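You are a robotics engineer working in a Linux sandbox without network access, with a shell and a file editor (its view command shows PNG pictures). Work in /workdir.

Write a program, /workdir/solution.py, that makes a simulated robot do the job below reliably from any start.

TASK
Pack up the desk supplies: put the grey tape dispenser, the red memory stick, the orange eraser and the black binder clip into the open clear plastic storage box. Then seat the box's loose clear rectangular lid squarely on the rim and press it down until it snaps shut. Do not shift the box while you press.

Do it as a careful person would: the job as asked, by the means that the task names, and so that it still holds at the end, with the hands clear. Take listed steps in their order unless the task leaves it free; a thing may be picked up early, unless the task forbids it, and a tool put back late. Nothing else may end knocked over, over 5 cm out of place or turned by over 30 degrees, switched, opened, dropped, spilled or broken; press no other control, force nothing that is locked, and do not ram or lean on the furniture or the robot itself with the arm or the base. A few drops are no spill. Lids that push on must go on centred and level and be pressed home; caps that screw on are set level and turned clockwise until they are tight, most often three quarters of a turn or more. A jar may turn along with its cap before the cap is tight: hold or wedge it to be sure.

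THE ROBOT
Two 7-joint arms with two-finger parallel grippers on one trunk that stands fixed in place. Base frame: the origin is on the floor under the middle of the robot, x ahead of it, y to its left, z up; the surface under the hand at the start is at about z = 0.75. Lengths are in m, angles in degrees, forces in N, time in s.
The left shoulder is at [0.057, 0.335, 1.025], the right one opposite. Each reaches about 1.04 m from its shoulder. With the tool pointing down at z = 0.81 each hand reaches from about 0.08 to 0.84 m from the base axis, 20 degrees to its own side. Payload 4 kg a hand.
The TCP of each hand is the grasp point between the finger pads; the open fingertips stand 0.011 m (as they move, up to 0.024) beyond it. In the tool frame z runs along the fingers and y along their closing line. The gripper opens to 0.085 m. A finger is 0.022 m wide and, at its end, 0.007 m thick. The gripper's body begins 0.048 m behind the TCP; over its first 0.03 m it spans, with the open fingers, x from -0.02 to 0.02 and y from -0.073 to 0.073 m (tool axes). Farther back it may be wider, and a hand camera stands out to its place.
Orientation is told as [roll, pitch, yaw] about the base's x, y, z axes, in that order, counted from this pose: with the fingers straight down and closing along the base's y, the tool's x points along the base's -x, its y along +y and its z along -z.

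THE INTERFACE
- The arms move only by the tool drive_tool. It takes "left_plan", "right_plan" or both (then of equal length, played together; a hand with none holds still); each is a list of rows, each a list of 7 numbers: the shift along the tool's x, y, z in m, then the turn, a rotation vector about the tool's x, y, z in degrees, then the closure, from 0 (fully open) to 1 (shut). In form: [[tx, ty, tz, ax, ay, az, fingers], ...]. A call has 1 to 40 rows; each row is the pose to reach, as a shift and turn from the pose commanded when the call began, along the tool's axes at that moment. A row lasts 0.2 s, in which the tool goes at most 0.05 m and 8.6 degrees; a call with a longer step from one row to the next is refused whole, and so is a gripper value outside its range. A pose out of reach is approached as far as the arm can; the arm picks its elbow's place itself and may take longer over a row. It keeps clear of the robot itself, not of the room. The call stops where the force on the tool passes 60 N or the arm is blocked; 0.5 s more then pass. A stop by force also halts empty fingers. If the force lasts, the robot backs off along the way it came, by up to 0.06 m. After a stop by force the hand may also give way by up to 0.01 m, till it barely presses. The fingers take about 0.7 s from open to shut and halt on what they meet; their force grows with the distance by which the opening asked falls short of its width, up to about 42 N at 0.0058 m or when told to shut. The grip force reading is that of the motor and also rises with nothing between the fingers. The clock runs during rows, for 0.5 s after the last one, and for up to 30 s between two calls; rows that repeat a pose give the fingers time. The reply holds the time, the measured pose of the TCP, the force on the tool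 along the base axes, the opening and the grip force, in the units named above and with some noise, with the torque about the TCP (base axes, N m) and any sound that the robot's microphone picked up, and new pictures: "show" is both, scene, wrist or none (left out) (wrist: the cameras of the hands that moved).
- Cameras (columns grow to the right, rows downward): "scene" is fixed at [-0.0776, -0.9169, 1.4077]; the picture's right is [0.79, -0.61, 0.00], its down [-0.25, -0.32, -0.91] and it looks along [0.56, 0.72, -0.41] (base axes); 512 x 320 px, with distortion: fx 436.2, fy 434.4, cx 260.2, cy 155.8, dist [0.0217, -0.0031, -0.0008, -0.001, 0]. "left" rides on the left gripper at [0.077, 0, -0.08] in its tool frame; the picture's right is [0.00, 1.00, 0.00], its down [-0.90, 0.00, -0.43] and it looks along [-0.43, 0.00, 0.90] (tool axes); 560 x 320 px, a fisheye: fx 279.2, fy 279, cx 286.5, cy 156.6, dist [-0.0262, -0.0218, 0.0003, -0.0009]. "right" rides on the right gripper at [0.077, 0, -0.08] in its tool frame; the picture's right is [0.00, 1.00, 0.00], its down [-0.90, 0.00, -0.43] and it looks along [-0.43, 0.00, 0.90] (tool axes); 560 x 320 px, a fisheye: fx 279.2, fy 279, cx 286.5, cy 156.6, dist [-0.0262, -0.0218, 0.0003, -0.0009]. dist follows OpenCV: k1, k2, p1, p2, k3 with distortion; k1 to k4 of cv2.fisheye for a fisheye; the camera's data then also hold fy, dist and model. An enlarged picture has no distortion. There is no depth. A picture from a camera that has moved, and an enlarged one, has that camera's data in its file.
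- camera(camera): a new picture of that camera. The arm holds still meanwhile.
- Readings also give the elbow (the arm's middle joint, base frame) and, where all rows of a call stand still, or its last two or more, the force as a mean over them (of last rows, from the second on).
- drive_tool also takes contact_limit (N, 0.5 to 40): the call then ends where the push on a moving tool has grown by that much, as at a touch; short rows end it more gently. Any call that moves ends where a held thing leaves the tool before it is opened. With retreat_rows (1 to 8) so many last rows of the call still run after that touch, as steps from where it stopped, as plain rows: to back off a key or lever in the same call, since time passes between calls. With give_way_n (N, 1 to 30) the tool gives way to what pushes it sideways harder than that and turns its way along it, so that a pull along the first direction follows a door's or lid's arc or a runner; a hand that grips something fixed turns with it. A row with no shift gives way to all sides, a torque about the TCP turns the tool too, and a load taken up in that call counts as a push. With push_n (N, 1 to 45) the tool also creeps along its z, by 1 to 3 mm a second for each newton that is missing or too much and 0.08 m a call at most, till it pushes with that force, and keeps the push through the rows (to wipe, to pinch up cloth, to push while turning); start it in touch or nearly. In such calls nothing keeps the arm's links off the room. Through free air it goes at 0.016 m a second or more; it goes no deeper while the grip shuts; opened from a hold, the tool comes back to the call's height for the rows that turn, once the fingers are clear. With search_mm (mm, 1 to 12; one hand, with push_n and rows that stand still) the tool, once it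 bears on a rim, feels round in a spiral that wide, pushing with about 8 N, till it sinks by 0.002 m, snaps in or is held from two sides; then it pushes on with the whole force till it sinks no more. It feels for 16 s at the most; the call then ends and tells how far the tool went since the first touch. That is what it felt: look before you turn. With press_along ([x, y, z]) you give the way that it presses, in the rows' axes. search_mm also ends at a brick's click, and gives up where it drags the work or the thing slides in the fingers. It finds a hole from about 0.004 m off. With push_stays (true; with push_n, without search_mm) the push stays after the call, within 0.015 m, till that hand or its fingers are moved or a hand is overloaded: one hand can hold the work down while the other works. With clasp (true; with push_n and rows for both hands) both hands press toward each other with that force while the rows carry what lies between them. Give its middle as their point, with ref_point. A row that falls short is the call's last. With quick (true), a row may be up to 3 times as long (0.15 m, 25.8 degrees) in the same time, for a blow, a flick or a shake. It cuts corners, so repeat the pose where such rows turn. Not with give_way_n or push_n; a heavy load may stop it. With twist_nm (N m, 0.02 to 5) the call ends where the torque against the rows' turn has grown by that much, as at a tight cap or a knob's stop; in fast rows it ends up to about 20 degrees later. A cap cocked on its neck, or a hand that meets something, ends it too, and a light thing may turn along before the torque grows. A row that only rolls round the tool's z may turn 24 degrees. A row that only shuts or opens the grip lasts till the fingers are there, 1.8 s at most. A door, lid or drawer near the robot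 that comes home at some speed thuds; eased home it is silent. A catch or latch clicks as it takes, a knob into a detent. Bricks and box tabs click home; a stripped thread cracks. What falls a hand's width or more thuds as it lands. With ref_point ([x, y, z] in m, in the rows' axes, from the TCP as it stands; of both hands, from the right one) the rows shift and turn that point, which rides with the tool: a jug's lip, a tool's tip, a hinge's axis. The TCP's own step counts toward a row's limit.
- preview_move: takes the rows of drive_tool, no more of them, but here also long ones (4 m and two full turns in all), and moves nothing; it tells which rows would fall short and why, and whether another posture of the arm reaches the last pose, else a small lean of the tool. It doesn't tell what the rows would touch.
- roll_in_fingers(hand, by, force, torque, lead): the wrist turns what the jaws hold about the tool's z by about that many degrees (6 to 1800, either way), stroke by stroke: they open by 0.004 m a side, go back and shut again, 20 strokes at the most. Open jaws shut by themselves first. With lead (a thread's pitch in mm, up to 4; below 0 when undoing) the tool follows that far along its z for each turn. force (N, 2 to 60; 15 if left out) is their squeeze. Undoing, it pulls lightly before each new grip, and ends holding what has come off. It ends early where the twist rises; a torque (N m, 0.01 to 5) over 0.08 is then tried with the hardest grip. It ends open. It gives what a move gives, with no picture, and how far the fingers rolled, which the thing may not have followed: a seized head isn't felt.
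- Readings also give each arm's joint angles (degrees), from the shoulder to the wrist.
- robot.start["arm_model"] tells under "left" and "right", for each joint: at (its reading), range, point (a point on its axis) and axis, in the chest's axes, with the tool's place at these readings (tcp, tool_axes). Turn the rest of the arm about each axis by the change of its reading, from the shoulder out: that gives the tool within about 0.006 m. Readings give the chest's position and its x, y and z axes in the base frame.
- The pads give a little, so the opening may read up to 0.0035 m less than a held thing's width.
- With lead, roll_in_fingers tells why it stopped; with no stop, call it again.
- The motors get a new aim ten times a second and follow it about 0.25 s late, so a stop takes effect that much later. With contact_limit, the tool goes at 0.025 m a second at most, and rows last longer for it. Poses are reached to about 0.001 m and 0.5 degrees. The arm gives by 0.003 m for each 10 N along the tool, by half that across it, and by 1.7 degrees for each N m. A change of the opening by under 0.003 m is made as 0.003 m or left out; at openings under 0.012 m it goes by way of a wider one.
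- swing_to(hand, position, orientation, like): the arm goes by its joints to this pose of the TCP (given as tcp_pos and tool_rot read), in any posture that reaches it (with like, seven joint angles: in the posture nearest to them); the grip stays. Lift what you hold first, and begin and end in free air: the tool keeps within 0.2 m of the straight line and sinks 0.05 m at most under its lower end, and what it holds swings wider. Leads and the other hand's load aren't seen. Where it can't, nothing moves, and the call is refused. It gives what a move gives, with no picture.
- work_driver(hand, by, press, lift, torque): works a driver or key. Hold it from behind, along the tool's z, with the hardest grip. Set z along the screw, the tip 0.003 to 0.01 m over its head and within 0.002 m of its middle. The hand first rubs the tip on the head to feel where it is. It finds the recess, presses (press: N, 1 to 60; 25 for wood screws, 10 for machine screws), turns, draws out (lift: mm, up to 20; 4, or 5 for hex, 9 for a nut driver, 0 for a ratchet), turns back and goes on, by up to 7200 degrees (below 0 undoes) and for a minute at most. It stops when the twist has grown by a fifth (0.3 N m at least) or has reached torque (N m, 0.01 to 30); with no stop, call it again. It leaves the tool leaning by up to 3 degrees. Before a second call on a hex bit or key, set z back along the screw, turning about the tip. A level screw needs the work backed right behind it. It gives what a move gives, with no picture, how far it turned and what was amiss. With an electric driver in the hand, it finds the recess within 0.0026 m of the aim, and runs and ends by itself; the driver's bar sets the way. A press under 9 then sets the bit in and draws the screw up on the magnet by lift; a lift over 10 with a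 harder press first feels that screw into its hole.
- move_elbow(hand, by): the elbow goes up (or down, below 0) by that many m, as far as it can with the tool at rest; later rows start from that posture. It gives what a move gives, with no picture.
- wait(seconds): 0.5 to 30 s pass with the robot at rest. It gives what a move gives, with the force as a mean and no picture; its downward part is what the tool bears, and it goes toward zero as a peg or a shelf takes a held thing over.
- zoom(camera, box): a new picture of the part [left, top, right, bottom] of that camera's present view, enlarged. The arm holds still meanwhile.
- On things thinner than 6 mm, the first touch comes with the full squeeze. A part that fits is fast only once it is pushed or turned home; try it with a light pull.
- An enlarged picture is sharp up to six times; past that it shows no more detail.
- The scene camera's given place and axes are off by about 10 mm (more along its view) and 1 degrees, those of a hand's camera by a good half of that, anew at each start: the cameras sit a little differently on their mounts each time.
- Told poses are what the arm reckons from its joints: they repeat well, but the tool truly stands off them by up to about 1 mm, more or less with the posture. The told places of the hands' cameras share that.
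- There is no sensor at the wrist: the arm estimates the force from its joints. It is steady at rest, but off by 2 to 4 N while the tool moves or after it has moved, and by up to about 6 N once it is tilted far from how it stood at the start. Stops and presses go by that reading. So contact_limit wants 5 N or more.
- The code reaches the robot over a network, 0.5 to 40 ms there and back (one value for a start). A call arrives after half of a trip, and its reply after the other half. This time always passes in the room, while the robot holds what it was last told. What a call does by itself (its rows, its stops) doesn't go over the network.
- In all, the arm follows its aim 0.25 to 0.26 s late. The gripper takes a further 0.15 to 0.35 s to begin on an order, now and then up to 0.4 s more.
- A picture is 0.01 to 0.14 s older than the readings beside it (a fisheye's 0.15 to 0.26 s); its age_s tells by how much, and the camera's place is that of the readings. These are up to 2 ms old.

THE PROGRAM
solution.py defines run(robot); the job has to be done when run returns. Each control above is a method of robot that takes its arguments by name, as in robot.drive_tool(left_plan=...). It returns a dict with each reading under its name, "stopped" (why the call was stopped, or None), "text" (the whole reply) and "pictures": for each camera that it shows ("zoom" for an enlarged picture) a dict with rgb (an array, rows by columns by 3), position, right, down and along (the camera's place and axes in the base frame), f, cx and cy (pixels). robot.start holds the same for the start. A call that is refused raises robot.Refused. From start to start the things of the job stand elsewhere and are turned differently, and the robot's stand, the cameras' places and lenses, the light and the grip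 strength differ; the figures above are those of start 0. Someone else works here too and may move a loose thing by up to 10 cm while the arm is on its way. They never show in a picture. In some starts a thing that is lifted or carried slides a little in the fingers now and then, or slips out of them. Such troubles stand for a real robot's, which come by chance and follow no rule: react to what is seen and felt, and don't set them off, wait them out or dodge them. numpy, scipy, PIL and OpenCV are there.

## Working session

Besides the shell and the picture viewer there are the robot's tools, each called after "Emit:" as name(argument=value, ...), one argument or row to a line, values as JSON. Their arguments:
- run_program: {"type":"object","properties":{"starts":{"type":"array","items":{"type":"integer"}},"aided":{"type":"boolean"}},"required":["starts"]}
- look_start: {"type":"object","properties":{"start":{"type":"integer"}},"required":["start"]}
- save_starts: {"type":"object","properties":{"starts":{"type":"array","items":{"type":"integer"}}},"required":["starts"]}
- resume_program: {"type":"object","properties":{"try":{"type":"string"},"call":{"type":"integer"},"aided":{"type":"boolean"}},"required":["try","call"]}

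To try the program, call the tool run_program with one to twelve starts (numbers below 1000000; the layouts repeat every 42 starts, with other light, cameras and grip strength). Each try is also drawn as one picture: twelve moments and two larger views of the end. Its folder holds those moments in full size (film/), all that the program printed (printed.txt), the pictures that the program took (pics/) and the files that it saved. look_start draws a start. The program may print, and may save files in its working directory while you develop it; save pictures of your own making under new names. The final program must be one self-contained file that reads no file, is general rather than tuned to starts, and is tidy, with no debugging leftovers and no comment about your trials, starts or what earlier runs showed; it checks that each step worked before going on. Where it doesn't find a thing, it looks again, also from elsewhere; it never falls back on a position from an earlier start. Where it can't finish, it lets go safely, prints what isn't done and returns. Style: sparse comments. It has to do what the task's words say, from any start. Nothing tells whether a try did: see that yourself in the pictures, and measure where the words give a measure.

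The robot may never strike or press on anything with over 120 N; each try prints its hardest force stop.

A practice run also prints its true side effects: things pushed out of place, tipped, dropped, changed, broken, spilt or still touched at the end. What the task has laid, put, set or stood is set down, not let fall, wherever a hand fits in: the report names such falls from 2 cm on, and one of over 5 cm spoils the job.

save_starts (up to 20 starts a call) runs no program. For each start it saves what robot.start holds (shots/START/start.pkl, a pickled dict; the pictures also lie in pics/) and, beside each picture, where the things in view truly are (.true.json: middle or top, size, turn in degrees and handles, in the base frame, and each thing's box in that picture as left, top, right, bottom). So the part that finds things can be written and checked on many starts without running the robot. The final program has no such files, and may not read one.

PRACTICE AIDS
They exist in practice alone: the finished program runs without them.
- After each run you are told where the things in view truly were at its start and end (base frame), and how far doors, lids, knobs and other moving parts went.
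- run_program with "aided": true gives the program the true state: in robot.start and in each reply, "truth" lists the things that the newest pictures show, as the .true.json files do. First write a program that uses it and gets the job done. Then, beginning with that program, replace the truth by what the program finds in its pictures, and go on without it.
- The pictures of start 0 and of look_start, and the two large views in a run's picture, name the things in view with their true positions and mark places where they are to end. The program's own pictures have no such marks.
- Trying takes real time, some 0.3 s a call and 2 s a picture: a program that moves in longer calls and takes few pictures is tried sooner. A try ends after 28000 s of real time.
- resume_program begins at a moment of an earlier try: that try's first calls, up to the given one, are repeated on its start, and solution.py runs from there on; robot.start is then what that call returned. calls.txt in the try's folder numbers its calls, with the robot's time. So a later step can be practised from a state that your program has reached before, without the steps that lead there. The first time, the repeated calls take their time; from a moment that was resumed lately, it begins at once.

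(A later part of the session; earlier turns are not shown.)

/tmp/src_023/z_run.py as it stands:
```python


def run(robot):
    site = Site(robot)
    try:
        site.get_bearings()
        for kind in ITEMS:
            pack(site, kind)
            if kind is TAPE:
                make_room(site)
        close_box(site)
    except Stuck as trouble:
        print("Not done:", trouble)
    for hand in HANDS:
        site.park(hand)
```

```bash
cd /workdir; cat src/e_plan.py src/f_lid.py
```

```text
# ---------------------------------------------------------------- planning a pick and a put

TRAVEL_FLOOR = BOX.top + 0.025

# The width between the pads, their turn from the item's sides, their places along it and the fingertips' height.
Grip = namedtuple("Grip", "width turn spots height")
GRIPS = {TAPE.name: [Grip(0.058, 0, (0.0, 0.0), 0.014)],
         STICK.name: [Grip(0.019, 0, (-0.020, 0.008), 0.0015)],
         ERASER.name: [Grip(0.022, 0, (-0.017, 0.017), 0.0015), Grip(0.062, 90, (0.0, 0.0), 0.0015)],
         CLIP.name: [Grip(0.032, 0, (-0.017, -0.016), 0.0015)]}
ROLL_GRIP = Grip(0.019, 0, (0.022, 0.036), 0.056)
ROOMY = 0.012
STRETCH = 0.730
RANDOM = np.random.default_rng(0)
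RESTING_SPOT = {hand: np.array([0.48, 0.47 * SIDE[hand], DESK]) for hand in HANDS}


def maximise(rate, low, high, draws=8000, rounds=8):
    """Random search with shrinking steps; returns the best row of parameters."""
    low, high = np.array(low, float), np.array(high, float)
    rows = RANDOM.uniform(low, high, (draws, len(low)))
    scores = rate(rows)
    for stage in range(rounds):
        keep = np.argsort(-scores)[:max(8, 96 >> stage)]
        rows, scores = rows[keep], scores[keep]
        fresh = rows[RANDOM.integers(len(rows), size=500)]
        fresh += (high - low) * 0.12 * 0.72 ** stage * RANDOM.normal(size=fresh.shape) * (RANDOM.random(fresh.shape) < 0.5)
        fresh = np.clip(fresh, low, high)
        rows, scores = np.vstack([rows, fresh]), np.append(scores, rate(fresh))
    return rows[scores.argmax()]


def posed(points, place, axes):
    return points.astype(np.float32) @ np.swapaxes(axes, 1, 2).astype(np.float32) + place[:, None].astype(np.float32)


def headroom(points, place, axes, clutter):
    """How far a hand with these points stays, in each pose, from all that stands on the desk."""
    points = posed(points, place, axes)
    return np.minimum.reduce([points[..., 2] - TRAVEL_FLOOR] + [thing.gap(points) - 0.02 for thing in clutter]).min(1)


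def route(hand, start, end, points, clutter):
    """Poses through the free air, straight if that suits the arm, else by a detour."""
    place, axes = between(hand, start, end, rows=2)[0]
    arm = bearing(place - SHOULDER[hand])
    routes = []
    for rise, pull, lean in product((0, 0.03, 0.08), (0, 0.08), (0, 20)):
        via = place + rise * UP - pull * heading(arm), leaning(lean, arm) @ axes
        poses = between(hand, start, via) + between(hand, via, end)
        along = [np.array(part) for part in zip(*poses)]
        room = np.minimum(headroom(points, *along, clutter) + 0.004, reach_margin(hand, *along, STRETCH) + 0.002)
        routes.append((0.03 * (rise + pull) + 0.0001 * lean - np.minimum(room, 0).sum(), poses))
    return min(routes, key=lambda option: option[0])[1]


def viewpoint(hand, target, distance, facing, points, clutter):
    """The free tool pose whose camera looks at the target most steeply, from at least this distance.

    `facing` is the wished-for turn of the camera's side from the arm's bearing."""
    arm = bearing(target - SHOULDER[hand])
    tilt, side = (v.ravel() for v in np.meshgrid(np.arange(-21.0, 46.0, 3.0), np.arange(-90.0, 91.0, 10.0)))
    swing = leaning(tilt, arm + 0 * tilt)
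    axes = swing @ attitude(arm + side, CAMERA_PITCH + 0 * side, arm + side)
    options = []
    for extra in (0.0, 0.03, 0.07, 0.14):
        place = target + (distance + extra) * (swing @ UP) - axes @ CAMERA_AT
        room = np.minimum(reach_margin(hand, place, axes, 0.705), headroom(points, place, axes, clutter))
        cost = np.where(room > 0, abs(tilt) + 0.6 * abs(side - facing) + 300 * extra, np.inf)
        options.append((cost.min(), place[cost.argmin()], axes[cost.argmin()]))
    cost, *pose = min(options, key=lambda option: option[0])
    if np.isinf(cost):
        return viewpoint(hand, target + 0.25 * (RESTING_SPOT[hand] - target), distance + 0.03, facing, points, clutter)
    return pose


def way_out(axes, blend, rise):
    """The shift that backs the hand out by `rise` in height, between upright and along the fingers."""
    return (UP + blend[:, None] * (axes[:, :, 2] / np.minimum(axes[:, 2:, 2], -0.3) - UP)) * rise


def room_in_box(box, points):
    depth = float(box.top) - points[..., 2]
    return np.maximum(-box.outside(points) - BOX_WALL - depth * (BOX_TAPER / float(box.size[2])), -depth)


def clearance(points, back, things, box=None):
    """The least gap to the things and to the box's walls from inside, while the points back out."""
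    room = np.ones(len(points))
    for share in (0.0, 0.15, 0.3, 0.5, 0.75):
        moved = points + (share * back[:, None]).astype(np.float32)
        for thing in things:
            if share * (TRAVEL_FLOOR - DESK) < thing.size[2]:
                room = np.minimum(room, thing.gap(moved).min(1))
        if box:
            room = np.minimum(room, room_in_box(box, moved).min(1))
    return room


def reach_in_and_out(hand, place, axes, back):
    return np.minimum(reach_margin(hand, place, axes, STRETCH), reach_margin(hand, place + back, axes, STRETCH)) + 0.002


def worth(margins):
    margins = np.minimum(margins, ROOMY)
    least = margins.min(0)
    return least + 3 * np.minimum(least - 0.004, 0) + 0.2 * margins.sum(0)


class Goal:
    """Where an item may be set down: inside `area` (with walls, if it is the box), clear of `neighbours`."""

    def __init__(self, area, neighbours, cost):
        self.area, self.neighbours, self.cost = area, neighbours, cost
        self.walled = area.name == BOX.name
        self.floor = BOX_FLOOR if self.walled else DESK


class Transfer:
    """One way for one hand to grip an item, and the search for its best poses."""

    PICK, PUT = slice(0, 5), slice(5, 12)

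    def __init__(self, hand, item, grip, obstacles, walls=None):
        self.hand, self.item, self.grip, self.walls = hand, item, grip, walls
        self.obstacles = [thing for thing in obstacles if thing.outside(item.centre) < 0.2]
        self.heavy = item.name == TAPE.name
        self.width = grip.width
        self.opening, self.release = self.width + (0.014 if walls else 0.020), self.width + 0.009
        first, last = grip.spots
        pitch, tilt = (32, 20) if self.heavy else (42, 28)
        self.low = [0, -pitch, -8, first, 0, -0.45, -0.45, -180, -tilt, -tilt, 0, -0.03]
        self.high = [1, pitch, 8, last, 1, 0.45, 0.45, 180, tilt, tilt, 1, 0.0 if self.heavy else 0.017]

    def pick_poses(self, rows):
        """Tool poses at the item, the ways out, and how the item will sit in the tool frame."""
        flip, pitch, roll, spot, blend = rows.T
        item, tip = self.item, fingertip(self.width)
        facing = item.yaw + self.grip.turn + 180 * (flip > 0.5)
        level = attitude(facing, pitch, facing)
        axes = leaning(roll, facing + 90) @ level
        place = item.centre + spot[:, None] * heading(item.yaw) - axes[:, :, 2] * (tip - min(0.014, 0.4 * (item.size[2] - self.grip.height)))
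        place -= (0.009 * np.sin(np.radians(pitch)))[:, None] * -heading(facing)
        lowest = tip * axes[:, 2, 2] - PAD_HALF_WIDTH * abs(axes[:, 2, 0]) - (self.opening / 2 + 0.005) * abs(axes[:, 2, 1])
        place[:, 2] = item.foot + self.grip.height - lowest
        offset = np.einsum("nji,nj->ni", level, item.centre - place) * (1, 0, 1)
        return place, axes, way_out(axes, blend, TRAVEL_FLOOR - item.foot), (offset, np.swapaxes(level, 1, 2) @ turn_z(item.yaw))

    def put_poses(self, rows, hold, goal):
        """Tool poses with the item just down, the ways out, and the item's middle and axes there."""
        u, v, yaw, tilt_x, tilt_y, blend, hover = rows.T
        area, (offset, held_axes) = goal.area, hold
        item_axes = turn(np.stack([tilt_x, tilt_y, 0 * yaw], -1)) @ turn_z(area.yaw + yaw)
        axes = item_axes @ np.swapaxes(held_axes, 1, 2)
        centre = area.centre + np.stack([u, v, 0 * u], -1) * area.size @ turn_z(area.yaw).T
        to_centre = (axes @ offset[..., None])[..., 0]
        finger_low = (to_centre[:, 2] - fingertip(self.width) * axes[:, 2, 2] + PAD_HALF_WIDTH * abs(axes[:, 2, 0])
                      + (self.release / 2 + 0.007) * abs(axes[:, 2, 1]))
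        centre[:, 2] = goal.floor + np.maximum(abs(item_axes[:, 2]) @ self.item.size / 2, finger_low) + np.maximum(hover, 0)
        return centre - to_centre, axes, way_out(axes, blend, TRAVEL_FLOOR - goal.floor), centre, item_axes

    def pick_room(self, place, axes, back):
        item, points = self.item, posed(hand_points(self.opening), place, axes)
        room = points[..., 2].min(1) - item.foot + ROOMY
        if self.heavy and not self.walls:
            room = np.minimum(room, blocks(item)[-1].gap(points).min(1) + 0.004)
        return np.minimum(room, clearance(points, back, self.obstacles, self.walls))

    def put_room(self, place, axes, back, shell, goal):
        points = np.concatenate([posed(hand_points(self.release), place, axes), shell], 1)
        return clearance(points, back, goal.neighbours, goal.area if goal.walled else None)

    def rate(self, rows, goal, hold=None):
        """Scores and least margins; with `hold` the item is in the hand already and only the put counts."""
        margins, cost = np.full((4, len(rows)), ROOMY), np.zeros(len(rows))
        pick = None
        if hold is None:
            *pick, hold = self.pick_poses(rows[:, self.PICK])
            margins[0] = reach_in_and_out(self.hand, *pick)
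            cost += 0.00004 * abs(rows[:, 1]) + 0.0007 * abs(rows[:, 2]) + 0.001 * rows[:, 4] + 0.007 * (self.grip.turn > 0)
            cost += 0.06 * abs(rows[:, 3] - np.mean(self.grip.spots))
        *put, centre, item_axes = self.put_poses(rows[:, self.PUT], hold, goal)
        shell = posed(self.item.shell(), centre, item_axes)
        margins[1] = reach_in_and_out(self.hand, *put)
        if goal.walled:
            margins[2] = room_in_box(goal.area, shell).min(1)
        hopeful = margins.min(0) > -0.01
        margins[2:, ~hopeful] -= 0.1
        margins[2, hopeful] = self.put_room(*(part[hopeful] for part in put), shell[hopeful], goal)
        if pick:
            margins[3, hopeful] = self.pick_room(*(part[hopeful] for part in pick))
        drop = centre[:, 2] - goal.floor - self.item.size[2] / 2
        cost += (0.6 if self.heavy else 0.3) * drop + 2 * np.maximum(drop - 0.014, 0) + 0.7 * np.maximum(rows[:, 11], 0) + goal.cost(shell)
        return worth(margins) - cost, margins.min(0)

    def solve(self, goal, hold=None):
        self.row = maximise(lambda rows: self.rate(rows, goal, hold)[0], self.low, self.high)[None]
        self.score, self.margin = (float(value[0]) for value in self.rate(self.row, goal, hold))
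        if hold is None:
            *pick, hold = self.pick_poses(self.row[:, self.PICK])
            self.pick = [part[0] for part in pick]
        self.goal, self.hold = goal, hold
        *self.put, centre, item_axes = (part[0] for part in self.put_poses(self.row[:, self.PUT], hold, goal))
        self.outcome = self.item.at(centre, bearing(item_axes[:, 0]), goal.floor)
        return self


def best_transfer(item, goal, obstacles):
    options = [Transfer(hand, item, grip, obstacles) for hand in HANDS for grip in GRIPS[item.name]
               if SIDE[hand] * item.xy[1] > -0.2]
    return max((option.solve(goal) for option in options), key=lambda option: option.score)


class Shift(Transfer):
    """Moving the packed dispenser to a wall by its roll; a hand that holds its body is too wide to get there."""

    LIFT = 0.007 * UP

    def __init__(self, hand, item, box, obstacles):
        super().__init__(hand, item, ROLL_GRIP, obstacles, box)
        yaw = 180 * round(wrap(item.yaw - box.yaw) / 180)
        self.low[7:10], self.high[7:10] = (yaw - 4, -8, -8), (yaw + 4, 8, 8)

# ---------------------------------------------------------------- planning the lid's way

LEANS = np.arange(0.0, 43.0, 3.0)
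SEATED_FOOT = BOX.top - 0.006
SHUT_HAND = hand_points(0.0)
DRAG_COST, CLASP_COST = 0.005, 0.011

# A clasp spans the lid's length (0) or width (1), with both cameras on the left (0) or right (180).
Style = namedtuple("Style", "span facing")
STYLES = [Style(*style) for style in product((0, 1), (0, 180))]


def clasp_axis(lid, style):
    """The bearing from the right hand to the left one."""
    return (lid.yaw + 90 * style.span) % 180


def clasp_poses(hand, lid, style, leans, gap=0.0):
    """Poses in which the side of the shut fingers lies flat against the lid's skirt."""
    axis = clasp_axis(lid, style)
    sine, cosine = np.sin(np.radians(leans))[..., None], np.cos(np.radians(leans))[..., None]
    place = point(lid.xy, lid.foot + 0.0012) + SIDE[hand] * (lid.size[style.span] / 2 + PAD_HALF_WIDTH + gap) * heading(axis)
    place = place - heading(axis - 90) * (0.024 * sine - 0.007 * cosine + 0.002) + UP * (0.0243 * cosine + 0.007 * sine)
    return place, attitude(axis + style.facing + 0 * leans, leans, axis - 90 + 0 * leans)


def clasp_margins(lid, shifts, obstacles):
    """The least margin of reach and room, indexed [shift of the lid, style, hand, lean]."""
    margins = np.full((len(shifts), len(STYLES), 2, len(LEANS)), -1.0, np.float32)
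    lift = UP * max(TRAVEL_FLOOR - lid.foot, 0.035)
    for style, hand in product(STYLES, HANDS):
        if abs(clasp_axis(lid, style) - 90) > 68:
            continue
        place, axes = clasp_poses(hand, lid, style, LEANS, 0.012)
        place, axes = place + shifts[:, None], np.broadcast_to(axes, (len(shifts), *axes.shape))
        margin = np.minimum(reach_margin(hand, place, axes, STRETCH), reach_margin(hand, place + lift, axes, STRETCH))
        hopeful = margin > -0.01
        points = posed(SHUT_HAND[::2], place[hopeful], axes[hopeful])
        for thing in obstacles:
            margin[hopeful] = np.minimum(margin[hopeful], thing.gap(points).min(1) - 0.005)
        margins[:, STYLES.index(style), HANDS.index(hand)] = margin
    return margins


def carry_worth(start, end):
    """What the best clasp that suits both places is worth, from their margins."""
    margin = np.minimum(start, end).max(-1).min(-1).max(-1)
    return np.minimum(margin, 0.02) + 3 * np.minimum(margin - 0.005, 0)


def best_clasp(start, end):
    both = np.minimum(start, end)
    best = both.max(-1).min(-1).argmax()
    choice = (np.minimum(both[best], 0.03) - 0.0002 * abs(LEANS - 24)).argmax(1)
    return STYLES[best], dict(zip(HANDS, LEANS[choice]))


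def plan_lid(lid, box, clutter, front_edge):
    """The lid's next pose on its way to the rim and the clasp that takes it there (None: slide it).

    Where no clasp suits both the lid's place and the rim, it is slid or set down turned first."""
    obstacles = [box] + clutter
    seat = lid.at(box.xy, box.yaw, SEATED_FOOT)
    at_seat = clasp_margins(seat, np.zeros((1, 3)), clutter)[0]
    shifts = np.array([lid.centre] + [(x, y, lid.centre[2]) for x in np.arange(front_edge + 0.09, front_edge + 0.36, 0.025)
                                      for y in np.arange(-0.05, 0.41, 0.025)]) - lid.centre
    poses = [lid.at(lid.xy, lid.yaw + angle) for angle in range(0, 180, 15)]

    def room(pose, shifts):
        rim = pose.outline(0.03)[0] @ turn_z(pose.yaw).T + pose.centre + shifts[:, None]
        return np.minimum.reduce([rim[..., 0] - front_edge + 0.03] + [thing.outside(rim) for thing in obstacles]).min(1)

    margins = np.full((len(poses), len(shifts), *at_seat.shape), -1.0, np.float32)
    for pose, margin in zip(poses, margins):
        free = room(pose, shifts) > 0.015
        free[0] |= pose is poses[0]
        margin[free] = clasp_margins(pose, shifts[free], obstacles)
    direct = carry_worth(margins, at_seat)
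    onward = np.maximum(direct, direct.max(1, keepdims=True) - DRAG_COST)
    way = np.minimum.reduce([room(lid, shifts * share) for share in (0.15, 0.3, 0.45, 0.6, 0.8, 1.0)])
    best, step = -0.025, None
    for index in np.nonzero(way >= min(0.006, way[0] - 0.002))[0]:
        cost = (DRAG_COST + 0.01 * np.linalg.norm(shifts[index]) + 0.2 * max(0.0, 0.015 - way[index])) if index else 0.0
        start = margins[0, index]
        if carry_worth(start, start) - cost <= best:
            continue
        via = np.minimum(carry_worth(start, margins), onward - 0.001) + 0.1 * (direct - onward).clip(-0.02) - CLASP_COST
        via -= 0.002 * np.linalg.norm(shifts - shifts[index], axis=1)
        turned, spot = np.unravel_index(via.argmax(), via.shape)
        stop = lid.at(lid.xy + shifts[spot, :2], poses[turned].yaw)
        for worth, pose, end in (direct[0, index], seat, at_seat), (via.max(), stop, margins[turned, spot]):
            if worth - cost > best:
                best = worth - cost
                step = (lid.at(lid.xy + shifts[index, :2], lid.yaw), None) if index else (pose, best_clasp(start, end))
    note('lid plan', best, step and (step[0].xy, step[0].yaw, step[0].foot, step[1]))
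    return step
```

```bash
cd /workdir; cat src/g_site.py src/h_pack.py
```

```text
# ---------------------------------------------------------------- getting about and finding things

SURVEY = {"left": ((0.56, 0.25), (0.76, 0.25)), "right": ((0.56, -0.25), (0.76, -0.15))}
SURVEY_SHIFTS = ((0.0, 0.0), (0.03, 0.1), (-0.03, -0.1))
SURVEY_HEIGHT = 0.46
ITEMS = (TAPE, STICK, ERASER, CLIP)
EMPTY = np.zeros((0, 3))


class Stuck(Exception):
    """The job can't be taken further."""


def nearer_hand(xy):
    return "left" if xy[1] > 0.02 else "right"


def apart(one, other):
    """How far an outline point moves between two poses of a thing."""
    return np.linalg.norm(one.xy - other.xy) + np.radians(abs(wrap(one.yaw - other.yaw, 180))) * one.size[0] / 2


def sightings(views, kind):
    found = [sighting for view in views for sighting in find_item(view, kind, view.camera()[0], (0.3, 0.42), 0.002)]
    distinct = []
    for item, _ in sorted(found, key=lambda sighting: sighting[1]):
        if all(np.linalg.norm(item.xy - other.xy) > 0.06 for other in distinct):
            distinct.append(item)
    return distinct


def has_moved(view, thing):
    """Whether the view shows enough of where the box or lid should be, and it isn't there."""
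    points, normals = (part @ turn_z(thing.yaw).T for part in thing.outline(0.007))
    points += point(thing.xy, thing.top)
    far_side = ((view.camera()[0] - points) * normals).sum(1) < -0.005
    seen = np.isfinite(view.sample(points[:, None] + np.linspace(-0.012, 0.012, 5)[:, None] * normals[:, None])).all((1, 2))
    in_view = (seen & (far_side | (thing.name == LID.name))).mean()
    found, quality = fit_outline([view], thing)
    note('moved?', found, in_view, quality, apart(found, thing))
    return in_view > 0.3 and (quality < 0.4 * in_view or apart(found, thing) > 0.008)


def best_outline(views, shape, centre, half):
    fits = [fit_outline([view], search_outline(view, shape, centre, half)) for view in views]
    return max(fits, key=lambda fit: fit[1])


class Site:
    """The robot at the desk, and what it knows of the things there."""

    def __init__(self, robot):
        self.robot, self.arms = robot, Arms(robot)
        self.mounts = {hand: np.zeros(6) for hand in HANDS}
        self.load = {hand: EMPTY for hand in HANDS}
        self.items, self.clutter = {}, []
        self.box = self.lid = self.front_edge = None

    def bulk(self, hand):
        return np.vstack([hand_points(self.arms.width(hand))[::3], self.load[hand]])

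    def travel(self, hand, place, axes):
        arms = self.arms
        arrived = arms.play({hand: route(hand, arms.aim[hand], (place, axes), self.bulk(hand), self.clutter)}, rest=2)
        arms.aim[hand] = arms.pose(hand)
        return arrived

    def viewpoint(self, hand, target, distance, facing=0.0):
        return viewpoint(hand, target, distance, facing, self.bulk(hand), self.clutter)

    def park(self, hand):
        place, axes = self.viewpoint(hand, RESTING_SPOT[hand], SURVEY_HEIGHT)
        if np.linalg.norm(self.arms.aim[hand][0] - place) > 0.02:
            self.travel(hand, place, axes)

    def make_way(self, hand):
        self.park(HANDS[hand == "left"])

    def snap(self, hand):
        place, axes = self.arms.pose(hand)
        hidden = [part @ axes.T + place for part in hand_parts(self.arms.width(hand)) + [self.load[hand]]]
        return View(self.robot.camera(camera=hand)["pictures"][hand], self.mounts[hand], hidden)

    def look(self, hand, target, distance, facing=0.0):
        self.make_way(hand)
        self.arms.closure[hand] = 0.0
        self.travel(hand, *self.viewpoint(hand, target, distance, facing))
        return self.snap(hand)

    def survey(self, hand, shift):
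        return [self.look(hand, point(np.add(spot, shift), DESK), SURVEY_HEIGHT) for spot in SURVEY[hand]]

    def calibrate(self, hand, thing, survey):
        """Finds how the hand's camera sits on its mount by looking at one outline from several sides."""
        views = [self.look(hand, point(thing.xy, thing.top), distance, facing)
                 for distance, facing in ((0.29, -60), (0.35, 0), (0.29, 60), (0.23, 0))]
        thing, _ = fit_outline(views + survey, thing, calibrate=True)
        thing, quality = fit_outline(views, thing)
        note('calibrated', hand, thing, quality, views[0].mount * (1000, 1000, 1000, 1, 1, 1))
        if quality < 0.5:
            return None
        self.mounts[hand] = views[0].mount
        return thing

    def get_bearings(self):
        for hand in HANDS:
            self.arms.swing(hand, *self.viewpoint(hand, RESTING_SPOT[hand], SURVEY_HEIGHT))
        for shift in SURVEY_SHIFTS:
            left = self.survey("left", shift)
            self.lid = self.calibrate("left", best_outline(left, LID, (0.72, 0.25), (0.27, 0.3))[0], left)
            if self.lid:
                break
        else:
            raise Stuck("the lid was not found")
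        self.front_edge = find_front_edge(left[0])
        for shift in SURVEY_SHIFTS:
            right = self.survey("right", shift)
            self.clutter = find_tall_clutter(right[1], self.front_edge)
            self.box = self.calibrate("right", best_outline(right, BOX, (0.72, -0.1), (0.27, 0.3))[0], right)
            if self.box:
                break
        else:
            raise Stuck("the box was not found")
        for kind in ITEMS:
            found = sightings(left + right, kind)
            note('survey', len(found), *found[:1])
            if found:
                self.items[kind.name] = found[0]
        self.clutter = find_tall_clutter(right[1], self.front_edge)
        self.clutter.append(find_low_clutter(left[1], self.front_edge, self.lid, [self.lid, self.box, *self.items.values()]))
        note('front edge', self.front_edge, site=self)

    def leads(self, kind, afield):
        """Places where the item may be; looks further afield as they run out."""
        last = self.items.get(kind.name)
        if last:
            yield last
            for facing in (40, -40):
                yield from sightings([self.look(nearer_hand(last.xy), last.centre, 0.4, facing)], kind)[:2]
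        for shift, hand in product(SURVEY_SHIFTS if afield else (), HANDS):
            yield from sightings(self.survey(hand, shift), kind)[:3]

    def locate_item(self, kind, afield):
        """The item as seen from close above, or None."""
        for item in self.leads(kind, afield):
            for facing in (0, 40, -40):
                aimed = point(item.xy, item.top)
                view = self.look(nearer_hand(aimed), aimed, 0.25, facing)
                found = find_item(view, kind, aimed, 0.14, 0.001)
                note('close look', kind.name, *(found[0] if found else ()))
                if not found:
                    break
                item, badness = found[0]
                if badness < 0.5 and (np.linalg.norm(item.xy - aimed[:2]) < 0.03 or facing):
                    if self.in_box(item):
                        self.follow_box(view)
                    item.foot = BOX_FLOOR if self.in_box(item) else self.lid.top if self.lid.outside(item.centre) < 0 else DESK
                    self.items[kind.name] = item
                    return item
        return None

    def locate_outline(self, hand, thing):
        """The box or lid as seen from above, near where it was last."""
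        for distance, facing in (0.27, 0), (0.42, 50), (0.42, -50):
            view = self.look(hand, point(thing.xy, thing.top), distance, facing)
            found, quality = fit_outline([view], thing)
            if quality < 0.55 or apart(found, thing) > 0.012:
                found, _ = best_outline([view], thing, thing.xy, 0.6 * distance)
                found, quality = fit_outline([self.look(hand, point(found.xy, found.top), 0.27)], found)
            note('outline', hand, found, quality)
            if quality > 0.5:
                return found
        raise Stuck(f"the {thing.name} was not found again")

    def in_box(self, item):
        return self.box.outside(item.centre) < 0

    def locate_box(self):
        self.shift_box(self.locate_outline("right", self.box))

    def follow_box(self, view):
        box, quality = fit_outline([view], self.box)
        note('follow box', box, quality)
        if quality > 0.45:
            self.shift_box(box)
        else:
            self.locate_box()

    def shift_box(self, new):
        old = self.box
        twist = wrap(new.yaw - old.yaw, 180)
        for name, item in self.items.items():
            if self.in_box(item):
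                self.items[name] = item.at(new.centre + turn_z(twist) @ (item.centre - old.centre), item.yaw + twist)
        self.box = new.at(new.xy, old.yaw + twist)


# ---------------------------------------------------------------- packing

GUARD = 10.0
LIGHT_SQUEEZE = 0.004
HIGHEST_RELEASE = 0.015


def others(site, kind):
    return [item for name, item in site.items.items() if name != kind.name]


def obstacles(site, item):
    return [site.box, *site.clutter, *others(site, item)] + [site.lid] * int(item.foot < site.lid.top)


def box_axes(box):
    """The box's length and width as directions that point away from the robot."""
    return [way * np.sign(way @ (box.centre - SHOULDER["right"])) for way in heading(box.yaw + np.array([0.0, 90.0]))]


def box_goal(site, kind):
    packed = [part for item in others(site, kind) if site.in_box(item) for part in blocks(item)]
    along, across = box_axes(site.box)

    def askew_or_far(shell):
        return 0.1 * (np.ptp(shell @ across, axis=1) - TAPE.size[1]) + 0.1 * (shell.mean(1) - site.box.centre) @ along

    return Goal(site.box, site.clutter + packed, askew_or_far if kind.name == TAPE.name else lambda shell: 0.0)


def corner_goal(site, side):
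    along, across = box_axes(site.box)
    return Goal(site.box, site.clutter, lambda shell: (shell.mean(1) - site.box.centre) @ (0.5 * along - 2 * side * across) + 0.003 * side)


def desk_goal(site, item):
    """A free patch of desk that both hands reach, with the item's length pointing away from the robot."""
    around = obstacles(site, item) + [site.lid]
    spots = grid((site.front_edge + 0.15, 0.0), (0.1, 0.16), 0.01, DESK).reshape(-1, 3)
    room = np.minimum.reduce([thing.outside(spots) for thing in around])
    spot = spots[(np.minimum(room, 0.09) - 0.1 * abs(spots[:, 1] + 0.05) - 0.05 * spots[:, 0]).argmax()]
    return Goal(Thing("desk", (0.03, 0.03, 0.0), xy=spot), around, lambda shell: 0.1 * np.ptp(shell[..., 1], axis=1))


def choose_transfer(site, item, may_detour=True):
    """Straight into the box, or by way of a free spot if the item lies badly for that."""
    around, goal = obstacles(site, item), box_goal(site, item)
    plan = best_transfer(item, goal, around)
    note('plan', item.name, plan.hand, plan.grip.turn, plan.score, plan.margin, plan.row[0].round(2))
    if may_detour and (plan.margin < 0.003 or (plan.score < 0.002 and not plan.heavy)):
        aside = best_transfer(item, desk_goal(site, item), around)
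        onward = best_transfer(aside.outcome, goal, around)
        note('aside', aside.hand, aside.score, aside.margin, aside.outcome.xy, 'onward', onward.hand, onward.score, onward.margin)
        if min(aside.score + 0.006, onward.score) > plan.score + 0.004:
            return aside
    return plan


def still_there(view, item):
    if np.isnan(view.sample(grid(item.xy, item.size[:2] / 2 + 0.005, 0.004, item.top, item.yaw))).mean() > 0.05:
        note('hidden', item.name)
        return True
    found = find_item(view, item, item.xy, 0.07, 0.001)
    note('pre-grasp', *(found[0] if found else ()))
    return any(apart(seen, item) < 0.012 for seen, _ in found)


def back_out(site, plan, poses, opening):
    place, axes, back = poses
    site.arms.set_fingers(plan.hand, opening)
    site.load[plan.hand] = EMPTY
    site.arms.move(plan.hand, place + back, axes, step=0.02)


def take(site, plan, check_first):
    """Closes the fingers on the item; False, with the hand clear again, if they didn't get it."""
    arms, hand = site.arms, plan.hand
    place, axes, back = plan.pick
    site.make_way(hand)
    arms.closure[hand] = 0.0
    if not site.travel(hand, place + back, axes) or (check_first and not still_there(site.snap(hand), plan.item)):
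        return False
    arms.set_fingers(hand, plan.opening)
    arms.move(hand, place, axes, step=0.01, contact_limit=GUARD)
    if arms.pose(hand)[0][2] < place[2] + 0.003:
        arms.set_fingers(hand, 0.0)
        note('gripped', arms.width(hand), plan.width, plan.item)
        if min(plan.width, *plan.item.size) - 0.004 < arms.width(hand) < plan.width + 0.005:
            if not plan.heavy:
                arms.set_fingers(hand, arms.width(hand) - LIGHT_SQUEEZE)
                note('eased', arms.width(hand), arms.reply[hand + '_grasp_force'])
            site.load[hand], arms.lost = posed(plan.item.shell(), *plan.hold)[0], False
            return True
    back_out(site, plan, plan.pick, plan.opening)
    return False


def carry(site, plan, start, end):
    """Takes the held item from one place to the other and lets go; False if it didn't arrive."""
    arms, hand = site.arms, plan.hand
    place, axes, back = end
    arms.move(hand, start[0] + start[2], start[1], step=0.02)
    if not (arms.holds(hand) and site.travel(hand, place + back, axes)):
        return False
    if plan.goal.walled and end is plan.put and has_moved(site.snap(hand), site.box):
        return False
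    arms.move(hand, place + 0.001 * UP, axes, step=0.01, contact_limit=GUARD)
    note('put', arms.pose(hand)[0][2] - place[2], arms.width(hand), arms.force(hand), plan.outcome)
    if not arms.holds(hand) or arms.pose(hand)[0][2] > place[2] + HIGHEST_RELEASE:
        arms.move(hand, place + back, step=0.02)
        return False
    back_out(site, plan, end, plan.release)
    return True


def transfer(site, plan):
    """Moves the item that is in the hand; if that fails, it goes back to where it was taken."""
    arms, hand = site.arms, plan.hand
    if carry(site, plan, plan.pick, plan.put):
        site.items[plan.item.name] = plan.outcome
        return True
    if not (arms.holds(hand) and carry(site, plan, (*arms.aim[hand], 0 * UP), plan.pick)):
        site.items[plan.item.name] = plan.item.at(arms.pose(hand)[0], plan.item.yaw)
        set_down(site, hand)
    site.locate_box()
    return False


def set_down(site, hand):
    """Lowers whatever the hand still holds onto what lies under it, and opens."""
    arms, place = site.arms, site.arms.pose(hand)[0]
    if arms.holds(hand):
        arms.move(hand, point(place, DESK + 0.02), step=0.01, contact_limit=GUARD)
        arms.set_fingers(hand, arms.width(hand) + 0.01)
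        arms.move(hand, place, step=0.02)
    site.load[hand] = EMPTY


def pack(site, kind):
    """Puts the item into the box and looks whether it is there."""
    released, before = False, None
    for attempt in range(8):
        item = site.locate_item(kind, afield=not released)
        if item is None or site.in_box(item):
            return released or item is not None
        plan = choose_transfer(site, item, attempt < 5)
        settled, before = before is not None and apart(item, before) < 0.006, item
        released = take(site, plan, not settled) and transfer(site, plan) and plan.goal.walled
    return released


def make_room(site):
    """Eases the packed dispenser into a corner, which leaves the small things a strip of floor."""
    arms = site.arms
    for _ in range(3):
        item, across = site.items[TAPE.name], box_axes(site.box)[1]
        plan = max((Shift(hand, item, site.box, site.clutter).solve(corner_goal(site, side)) for hand, side in product(HANDS, (-1, 1))),
                   key=lambda plan: plan.score)
        now, then = (abs((pose.centre - site.box.centre) @ across) for pose in (item, plan.outcome))
        note('room', item, now, then, plan.hand, plan.margin, plan.row[0].round(2))
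        if plan.margin < 0 or then < now + 0.008:
            return
        if take(site, plan, False):
            hand, (start, _, _), (end, axes, _) = plan.hand, plan.pick, plan.put
            if arms.move(hand, start + Shift.LIFT, step=0.004) and arms.move(hand, end + Shift.LIFT, axes, step=0.008):
                arms.move(hand, end, step=0.003, contact_limit=GUARD)
            back_out(site, plan, (*arms.pose(hand), plan.put[2]), plan.release)
        if site.locate_item(TAPE, afield=False) is None:
            return
```

```bash
cd /workdir; cat src/i_close.py src/z_run.py; cat dev/debug.py; cat dev/build.py; ls dev; cat dev/exp_search.py
```

```text
# ---------------------------------------------------------------- closing

CLASP_GAP, CLASP_SQUEEZE = 0.012, 0.0045
LONGEST_SLIDE = 0.14


def touch_poses(hand, spots, width):
    """Tool places and axes that put the fingertips on these spots, leaning as reach demands."""
    arm = bearing(spots[0] - SHOULDER[hand]) + 0 * LEANS
    axes = attitude(arm, LEANS, arm)
    places = np.array(spots)[:, None] - axes @ (-PAD_HALF_WIDTH, 0, fingertip(width))
    raised = places + UP * max(TRAVEL_FLOOR - spots[0][2], 0.03)
    margin = reach_margin(hand, np.vstack([places, raised]), axes, STRETCH).min(0)
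    best = (np.minimum(margin, 0.015) - 0.0002 * abs(LEANS - 12)).argmax()
    return places[:, best], raised[:, best], axes[best]


def slide_lid(site, target):
    """Draws the lid over the desk under the open fingertips."""
    arms, lid = site.arms, site.lid
    hand, shift = nearer_hand(lid.xy), target.centre - lid.centre
    shift /= np.ceil(np.linalg.norm(shift) / LONGEST_SLIDE)
    start = point(lid.xy, lid.top)
    (start, _), (above, _), axes = touch_poses(hand, [start, start + shift], FULL_OPENING)
    site.make_way(hand)
    arms.closure[hand] = 0.0
    if not site.travel(hand, above, axes) or has_moved(site.snap(hand), lid):
        return
    arms.move(hand, start + 0.012 * UP, axes, step=0.02, contact_limit=GUARD)
    arms.move(hand, start - 0.005 * UP, step=0.002, contact_limit=6)
    touch = arms.pose(hand)[0]
    note('touch', touch - start, arms.force(hand))
    if abs(touch[2] - start[2]) < 0.004:
        arms.move(hand, touch - 0.002 * UP, step=0.002)
        arms.move(hand, touch - 0.002 * UP + shift, step=0.015)
        site.lid = lid.at(lid.xy + (arms.pose(hand)[0] - touch)[:2], lid.yaw)
    arms.move(hand, point(arms.pose(hand)[0], above[2]))


class Clasp:
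    """The lid between the sides of both hands' shut fingers; it is too wide for one gripper."""

    def __init__(self, site, style, leans):
        self.site, self.arms, self.style, self.leans = site, site.arms, style, leans
        self.lid = site.lid

    def poses(self, lid, gap=-CLASP_SQUEEZE):
        return {hand: clasp_poses(hand, lid, self.style, self.leans[hand], gap) for hand in HANDS}

    def raised(self, lid):
        return lid.at(lid.xy, lid.yaw, max(TRAVEL_FLOOR, lid.foot + 0.035))

    def holds(self):
        span = np.linalg.norm(self.arms.pose("left")[0] - self.arms.pose("right")[0])
        (left, _), (right, _) = self.poses(self.lid).values()
        note('clasp', span - np.linalg.norm(left - right), self.arms.force('left'), self.arms.force('right'), self.lid)
        return span - np.linalg.norm(left - right) > 0.7 * CLASP_SQUEEZE

    def take(self):
        site, arms, lid = self.site, self.arms, self.lid
        site.make_way("left")
        for hand, pose in self.poses(self.raised(lid), CLASP_GAP).items():
            arms.closure[hand] = 1.0
            if not site.travel(hand, *pose):
                return False
        if lid.foot == DESK and has_moved(site.snap("left"), lid):
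            return False
        if arms.move_both(self.poses(lid, CLASP_GAP), step=0.01, rest=1, contact_limit=GUARD):
            arms.move_both(self.poses(lid), step=0.003, rest=1)
            if self.holds():
                return True
        self.let_go()
        return False

    def carry(self, target, step=0.02):
        start = self.lid
        twist = clasp_axis(target, self.style) - clasp_axis(start, self.style)
        shift = target.centre - start.centre
        rows = int(1.5 * max(np.linalg.norm(shift) / step, abs(twist) / 3)) + 2
        eased = (1 - np.cos(np.linspace(0, np.pi, rows + 1)[1:])) / 2
        return self.follow([start.at(start.xy + t * shift[:2], start.yaw + t * twist, start.foot + t * shift[2]) for t in eased])

    def follow(self, way):
        poses = [self.poses(lid) for lid in way]
        arrived = self.arms.play({hand: [pose[hand] for pose in poses] for hand in HANDS})
        self.lid = way[-1]
        if not arrived:
            moved = np.mean([self.arms.pose(hand)[0] - poses[-1][hand][0] for hand in HANDS], 0)
            self.lid = min(way, key=lambda lid: np.linalg.norm(lid.centre - way[-1].centre - moved))
        return self.holds() and arrived

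    def let_go(self):
        self.arms.move_both(self.poses(self.lid, CLASP_GAP), step=0.004)
        self.arms.move_both(self.poses(self.raised(self.lid), CLASP_GAP), step=0.02)


def move_lid(site, target, style, leans):
    clasp, start = Clasp(site, style, leans), site.lid
    if not clasp.take():
        return False
    arrived = (clasp.carry(clasp.raised(start)) and clasp.carry(clasp.raised(target))
               and clasp.carry(target.at(target.xy, target.yaw, target.foot + 0.012), 0.012)
               and clasp.carry(target.at(target.xy, target.yaw, target.foot - 0.001), 0.003))
    clasp.let_go()
    site.lid = clasp.lid.at(clasp.lid.xy, clasp.lid.yaw, target.foot if arrived else DESK)
    return arrived


def press_lid(site):
    arms, hand = site.arms, "right"
    top = point(site.box.xy, SEATED_FOOT + LID.size[2])
    (seat,), (above,), axes = touch_poses(hand, [top], 0.0)
    site.make_way(hand)
    arms.closure[hand] = 1.0
    site.travel(hand, above, axes)
    arms.move(hand, seat - 0.006 * UP, axes, step=0.002, contact_limit=6)
    note('lid touch', arms.pose(hand)[0] - seat, arms.force(hand), arms.snapped)
    arms.move(hand, seat - 0.02 * UP, step=0.0015, contact_limit=20)
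    note('lid press', arms.pose(hand)[0] - seat, arms.force(hand), arms.snapped)
    arms.move(hand, seat + 0.012 * UP, axes, step=0.01)
    arms.move(hand, seat - 0.006 * UP, axes, step=0.002, contact_limit=6)
    note('lid probe', arms.pose(hand)[0] - seat, arms.force(hand), arms.snapped)
    arms.move(hand, above, axes, step=0.02)
    return arms.snapped


def close_box(site):
    for _ in range(12):
        site.locate_box()
        site.lid = site.locate_outline(nearer_hand(site.lid.xy), site.lid)
        step = plan_lid(site.lid, site.box, site.clutter, site.front_edge)
        if step is None:
            raise Stuck("the lid can't be brought onto the box")
        target, clasp = step
        if clasp is None:
            slide_lid(site, target)
        elif move_lid(site, target, *clasp) and target.foot > DESK:
            if press_lid(site):
                return
            raise Stuck("the lid did not snap")
    raise Stuck("the lid is not on the box")


def run(robot):
    site = Site(robot)
    undone = [f"pack the {kind.name}" for kind in ITEMS] + ["close the box"]
    try:
        site.get_bearings()
        for kind in ITEMS * 2:
            if f"pack the {kind.name}" in undone and pack(site, kind):
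                undone.remove(f"pack the {kind.name}")
                if kind is TAPE:
                    make_room(site)
        close_box(site)
        undone.pop()
    except Stuck as trouble:
        print("Stopped:", trouble)
    for hand in HANDS:
        site.park(hand)
    print("Not done: " + ", ".join(undone) if undone else "The box is packed and shut.")


# ================= DEV ONLY
import pickle, time, traceback
DBG = dict(truth={}, pics=[], n=0, t=0.0, last=None)
def _true(th):
    t = DBG['truth'].get('box lid' if th.name == 'lid' else th.name)
    return t and th.at(t['centre'], t['yaw'] + 90 * (th.name == CLIP.name))
def _fmt(v):
    if isinstance(v, Thing):
        s = f'<{v.name[:6]} {v.xy[0]:.3f},{v.xy[1]:.3f},{wrap(v.yaw):.0f}'
        t = _true(v)
        if t: s += f' err {(v.xy[0]-t.xy[0])*1e3:.1f},{(v.xy[1]-t.xy[1])*1e3:.1f},{wrap(v.yaw-t.yaw,180 if v.size[0]>0.2 else 360):.1f}'
        return s + '>'
    if isinstance(v, (float, np.floating)): return f'{v:.4g}' if abs(v) > 1 else f'{v:.4f}'
    if isinstance(v, np.ndarray): return '[' + ' '.join(f'{x:.3g}' for x in v.ravel()) + ']'
    if isinstance(v, tuple): return '(' + ' '.join(map(_fmt, v)) + ')'
    return str(v)
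LOG = []
def note(*a, site=None):
    LOG.append(f"#{DBG['n']} t{DBG['t']:.0f} " + ' '.join(map(_fmt, a)))
    if site: DBG['site'] = site
class Proxy:
    def __init__(s, r): s.r = r; s.start = r.start; s.seen(r.start, 'start', {})
    def seen(s, rep, name, k):
        for t in rep.get('truth') or []:
            o = DBG['truth'].get(t['name'])
            if o and t['name'] in ('storage box', 'box lid', *[i.name for i in ITEMS]):
                d = np.subtract(t['centre'], o['centre'])
                if np.linalg.norm(d) > 0.0025 or abs(wrap(t['yaw'] - o['yaw'])) > 2:
                    note('   TRUE', t['name'], t['centre'], t['yaw'], 'tilt', t.get('tilt'), t.get('foot_top_z'))
            DBG['truth'][t['name']] = t
        if 'left_tcp_pos' in rep: DBG['last'] = rep; DBG['t'] = rep['t']
        odd = [l for l in rep.get('text', '').split('\n') if l and not l.startswith(('t:', 'left_', 'right_', 'chest', 'left joints', 'right joints'))]
        if odd and name not in ('camera', 'start'):
            note('   SAYS', name, ' | '.join(odd)[:260], *[(h[0], np.array(rep[h + '_tcp_pos']), np.array(rep[h + '_ft_force']), np.round(rep[h + '_joint angles'])) for h in HANDS if h + '_plan' in k])
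        for h in HANDS:
            if h + '_plan' in k and rep[h + '_joint angles'][5] < 0: note('   WRIST', h, np.round(rep[h + '_joint angles']))
        if name == 'camera':
            h = k['camera']; r = DBG['last']
            DBG['pics'].append(dict(n=DBG['n'], hand=h, pic=rep['pictures'][h], pose=(np.array(r[h + '_tcp_pos']), from_rpy(r[h + '_tool_rot'])), width=r[h + '_width'], truth=dict(DBG['truth'])))
    def __getattr__(s, name):
        f = getattr(s.r, name)
        if name == 'Refused': return f
        def call(**k):
            DBG['n'] += 1
            rep = f(**k); s.seen(rep, name, k); return rep
        return call
_run = run
def run(robot):
    t0 = time.process_time()
    try: _run(Proxy(robot))
    except Exception: LOG.append(traceback.format_exc()); print(LOG[-1][-600:])
    open('log.txt', 'w').write('\n'.join(LOG) + '\n')
    s = DBG.get('site')
    pickle.dump(dict(pics=DBG['pics'], mounts=s and s.mounts, front_edge=s and s.front_edge), open('pics.pkl', 'wb'))
    print('calls', DBG['n'], 'pics', len(DBG['pics']), 'cpu', round(time.process_time() - t0))
import sys,os,re
src=''.join(open('/workdir/src/'+f).read() for f in sorted(os.listdir('/workdir/src')) if f.endswith('.py'))
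if sys.argv[1]=='final':
    src=''.join(l for l in src.splitlines(True) if not re.match(r'\s*note\(',l))
else:
    src+=open('/workdir/dev/debug.py').read()
    for f in sys.argv[2:]: src+=open(f).read()
compile(src,'solution.py','exec')
open('/workdir/solution.py','w').write(src); print(len(src.splitlines()),'lines')
build.py
cam.py
common.py
crop.py
data.py
debug.py
exp.py
exp_roll.py
exp_search.py
exp_survey.py
layouts.py
lg.py
lib.py
mont.py
mounts.pkl
o1.py
o2.py
o3.py
o4.py
pics.py
shifts.json
sub.py
summ.py
t1.py
t2.py
t3.py
t4.py
t_B.py
t_N.py
t_S.py
t_S2.py
t_cal.py
t_items.py
t_lay.py
t_lid.py
t_plan.py
t_plan2.py
t_plan3.py
t_rack.py
t_reg.py
t_surv.py
tile.py
v1.py


def _run(robot):
    site = Site(robot); arms = site.arms; hand = 'right'; DBG['site'] = site
    site.mounts = {k: np.array(v) for k, v in {'left': [-0.006664451028008481, 0.0015454597125369167, -0.005319459104795561, -0.7638875958227673, 0.5193311555731525, 0.0061089728856837085], 'right': [-0.0009404920843936582, -0.0015023794011967664, 0.008658269142688323, -0.5473360697114102, 0.3352637270472644, 0.13657966951699937]}.items()}
    site.box = BOX.at((0.7553, -0.128), 4.94)
    top = point(site.box.xy, SEATED_FOOT + LID.size[2])
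    (seat,), (above,), axes = touch_poses(hand, [top], 0.0)
    for shift in ((0, 0.003), (-0.003, 0), (0, -0.007), (0.002, 0), (-0.003, 0.005), None):
        v = site.look(hand, point(site.box.xy, site.box.top), 0.27)
        lid, q = fit_outline([v], LID.at(site.box.xy, site.box.yaw, SEATED_FOOT + 0.003))
        T = DBG['truth']
        note('seen', (lid.xy - site.box.xy) * 1000, lid.yaw - site.box.yaw, q, 'true', np.subtract(T['box lid']['centre'], T['storage box']['centre']) * 1000, T['box lid']['tilt'], T['storage box']['centre'])
        if shift is None: break
        arms.closure[hand] = 1.0
        site.travel(hand, above, axes)
        arms.move(hand, seat - 0.006 * UP, axes, step=0.002, contact_limit=6)
        touch = arms.pose(hand)[0]
        note('lid touch', touch - seat, arms.force(hand), arms.snapped)
        arms.move(hand, touch - 0.001 * UP, step=0.002)
        arms.move(hand, touch - 0.001 * UP + (*shift, 0), step=0.001, rest=2)
        note('slid', arms.pose(hand)[0] - touch, arms.force(hand))
        arms.move(hand, arms.pose(hand)[0] + 0.02 * UP, step=0.01)
```

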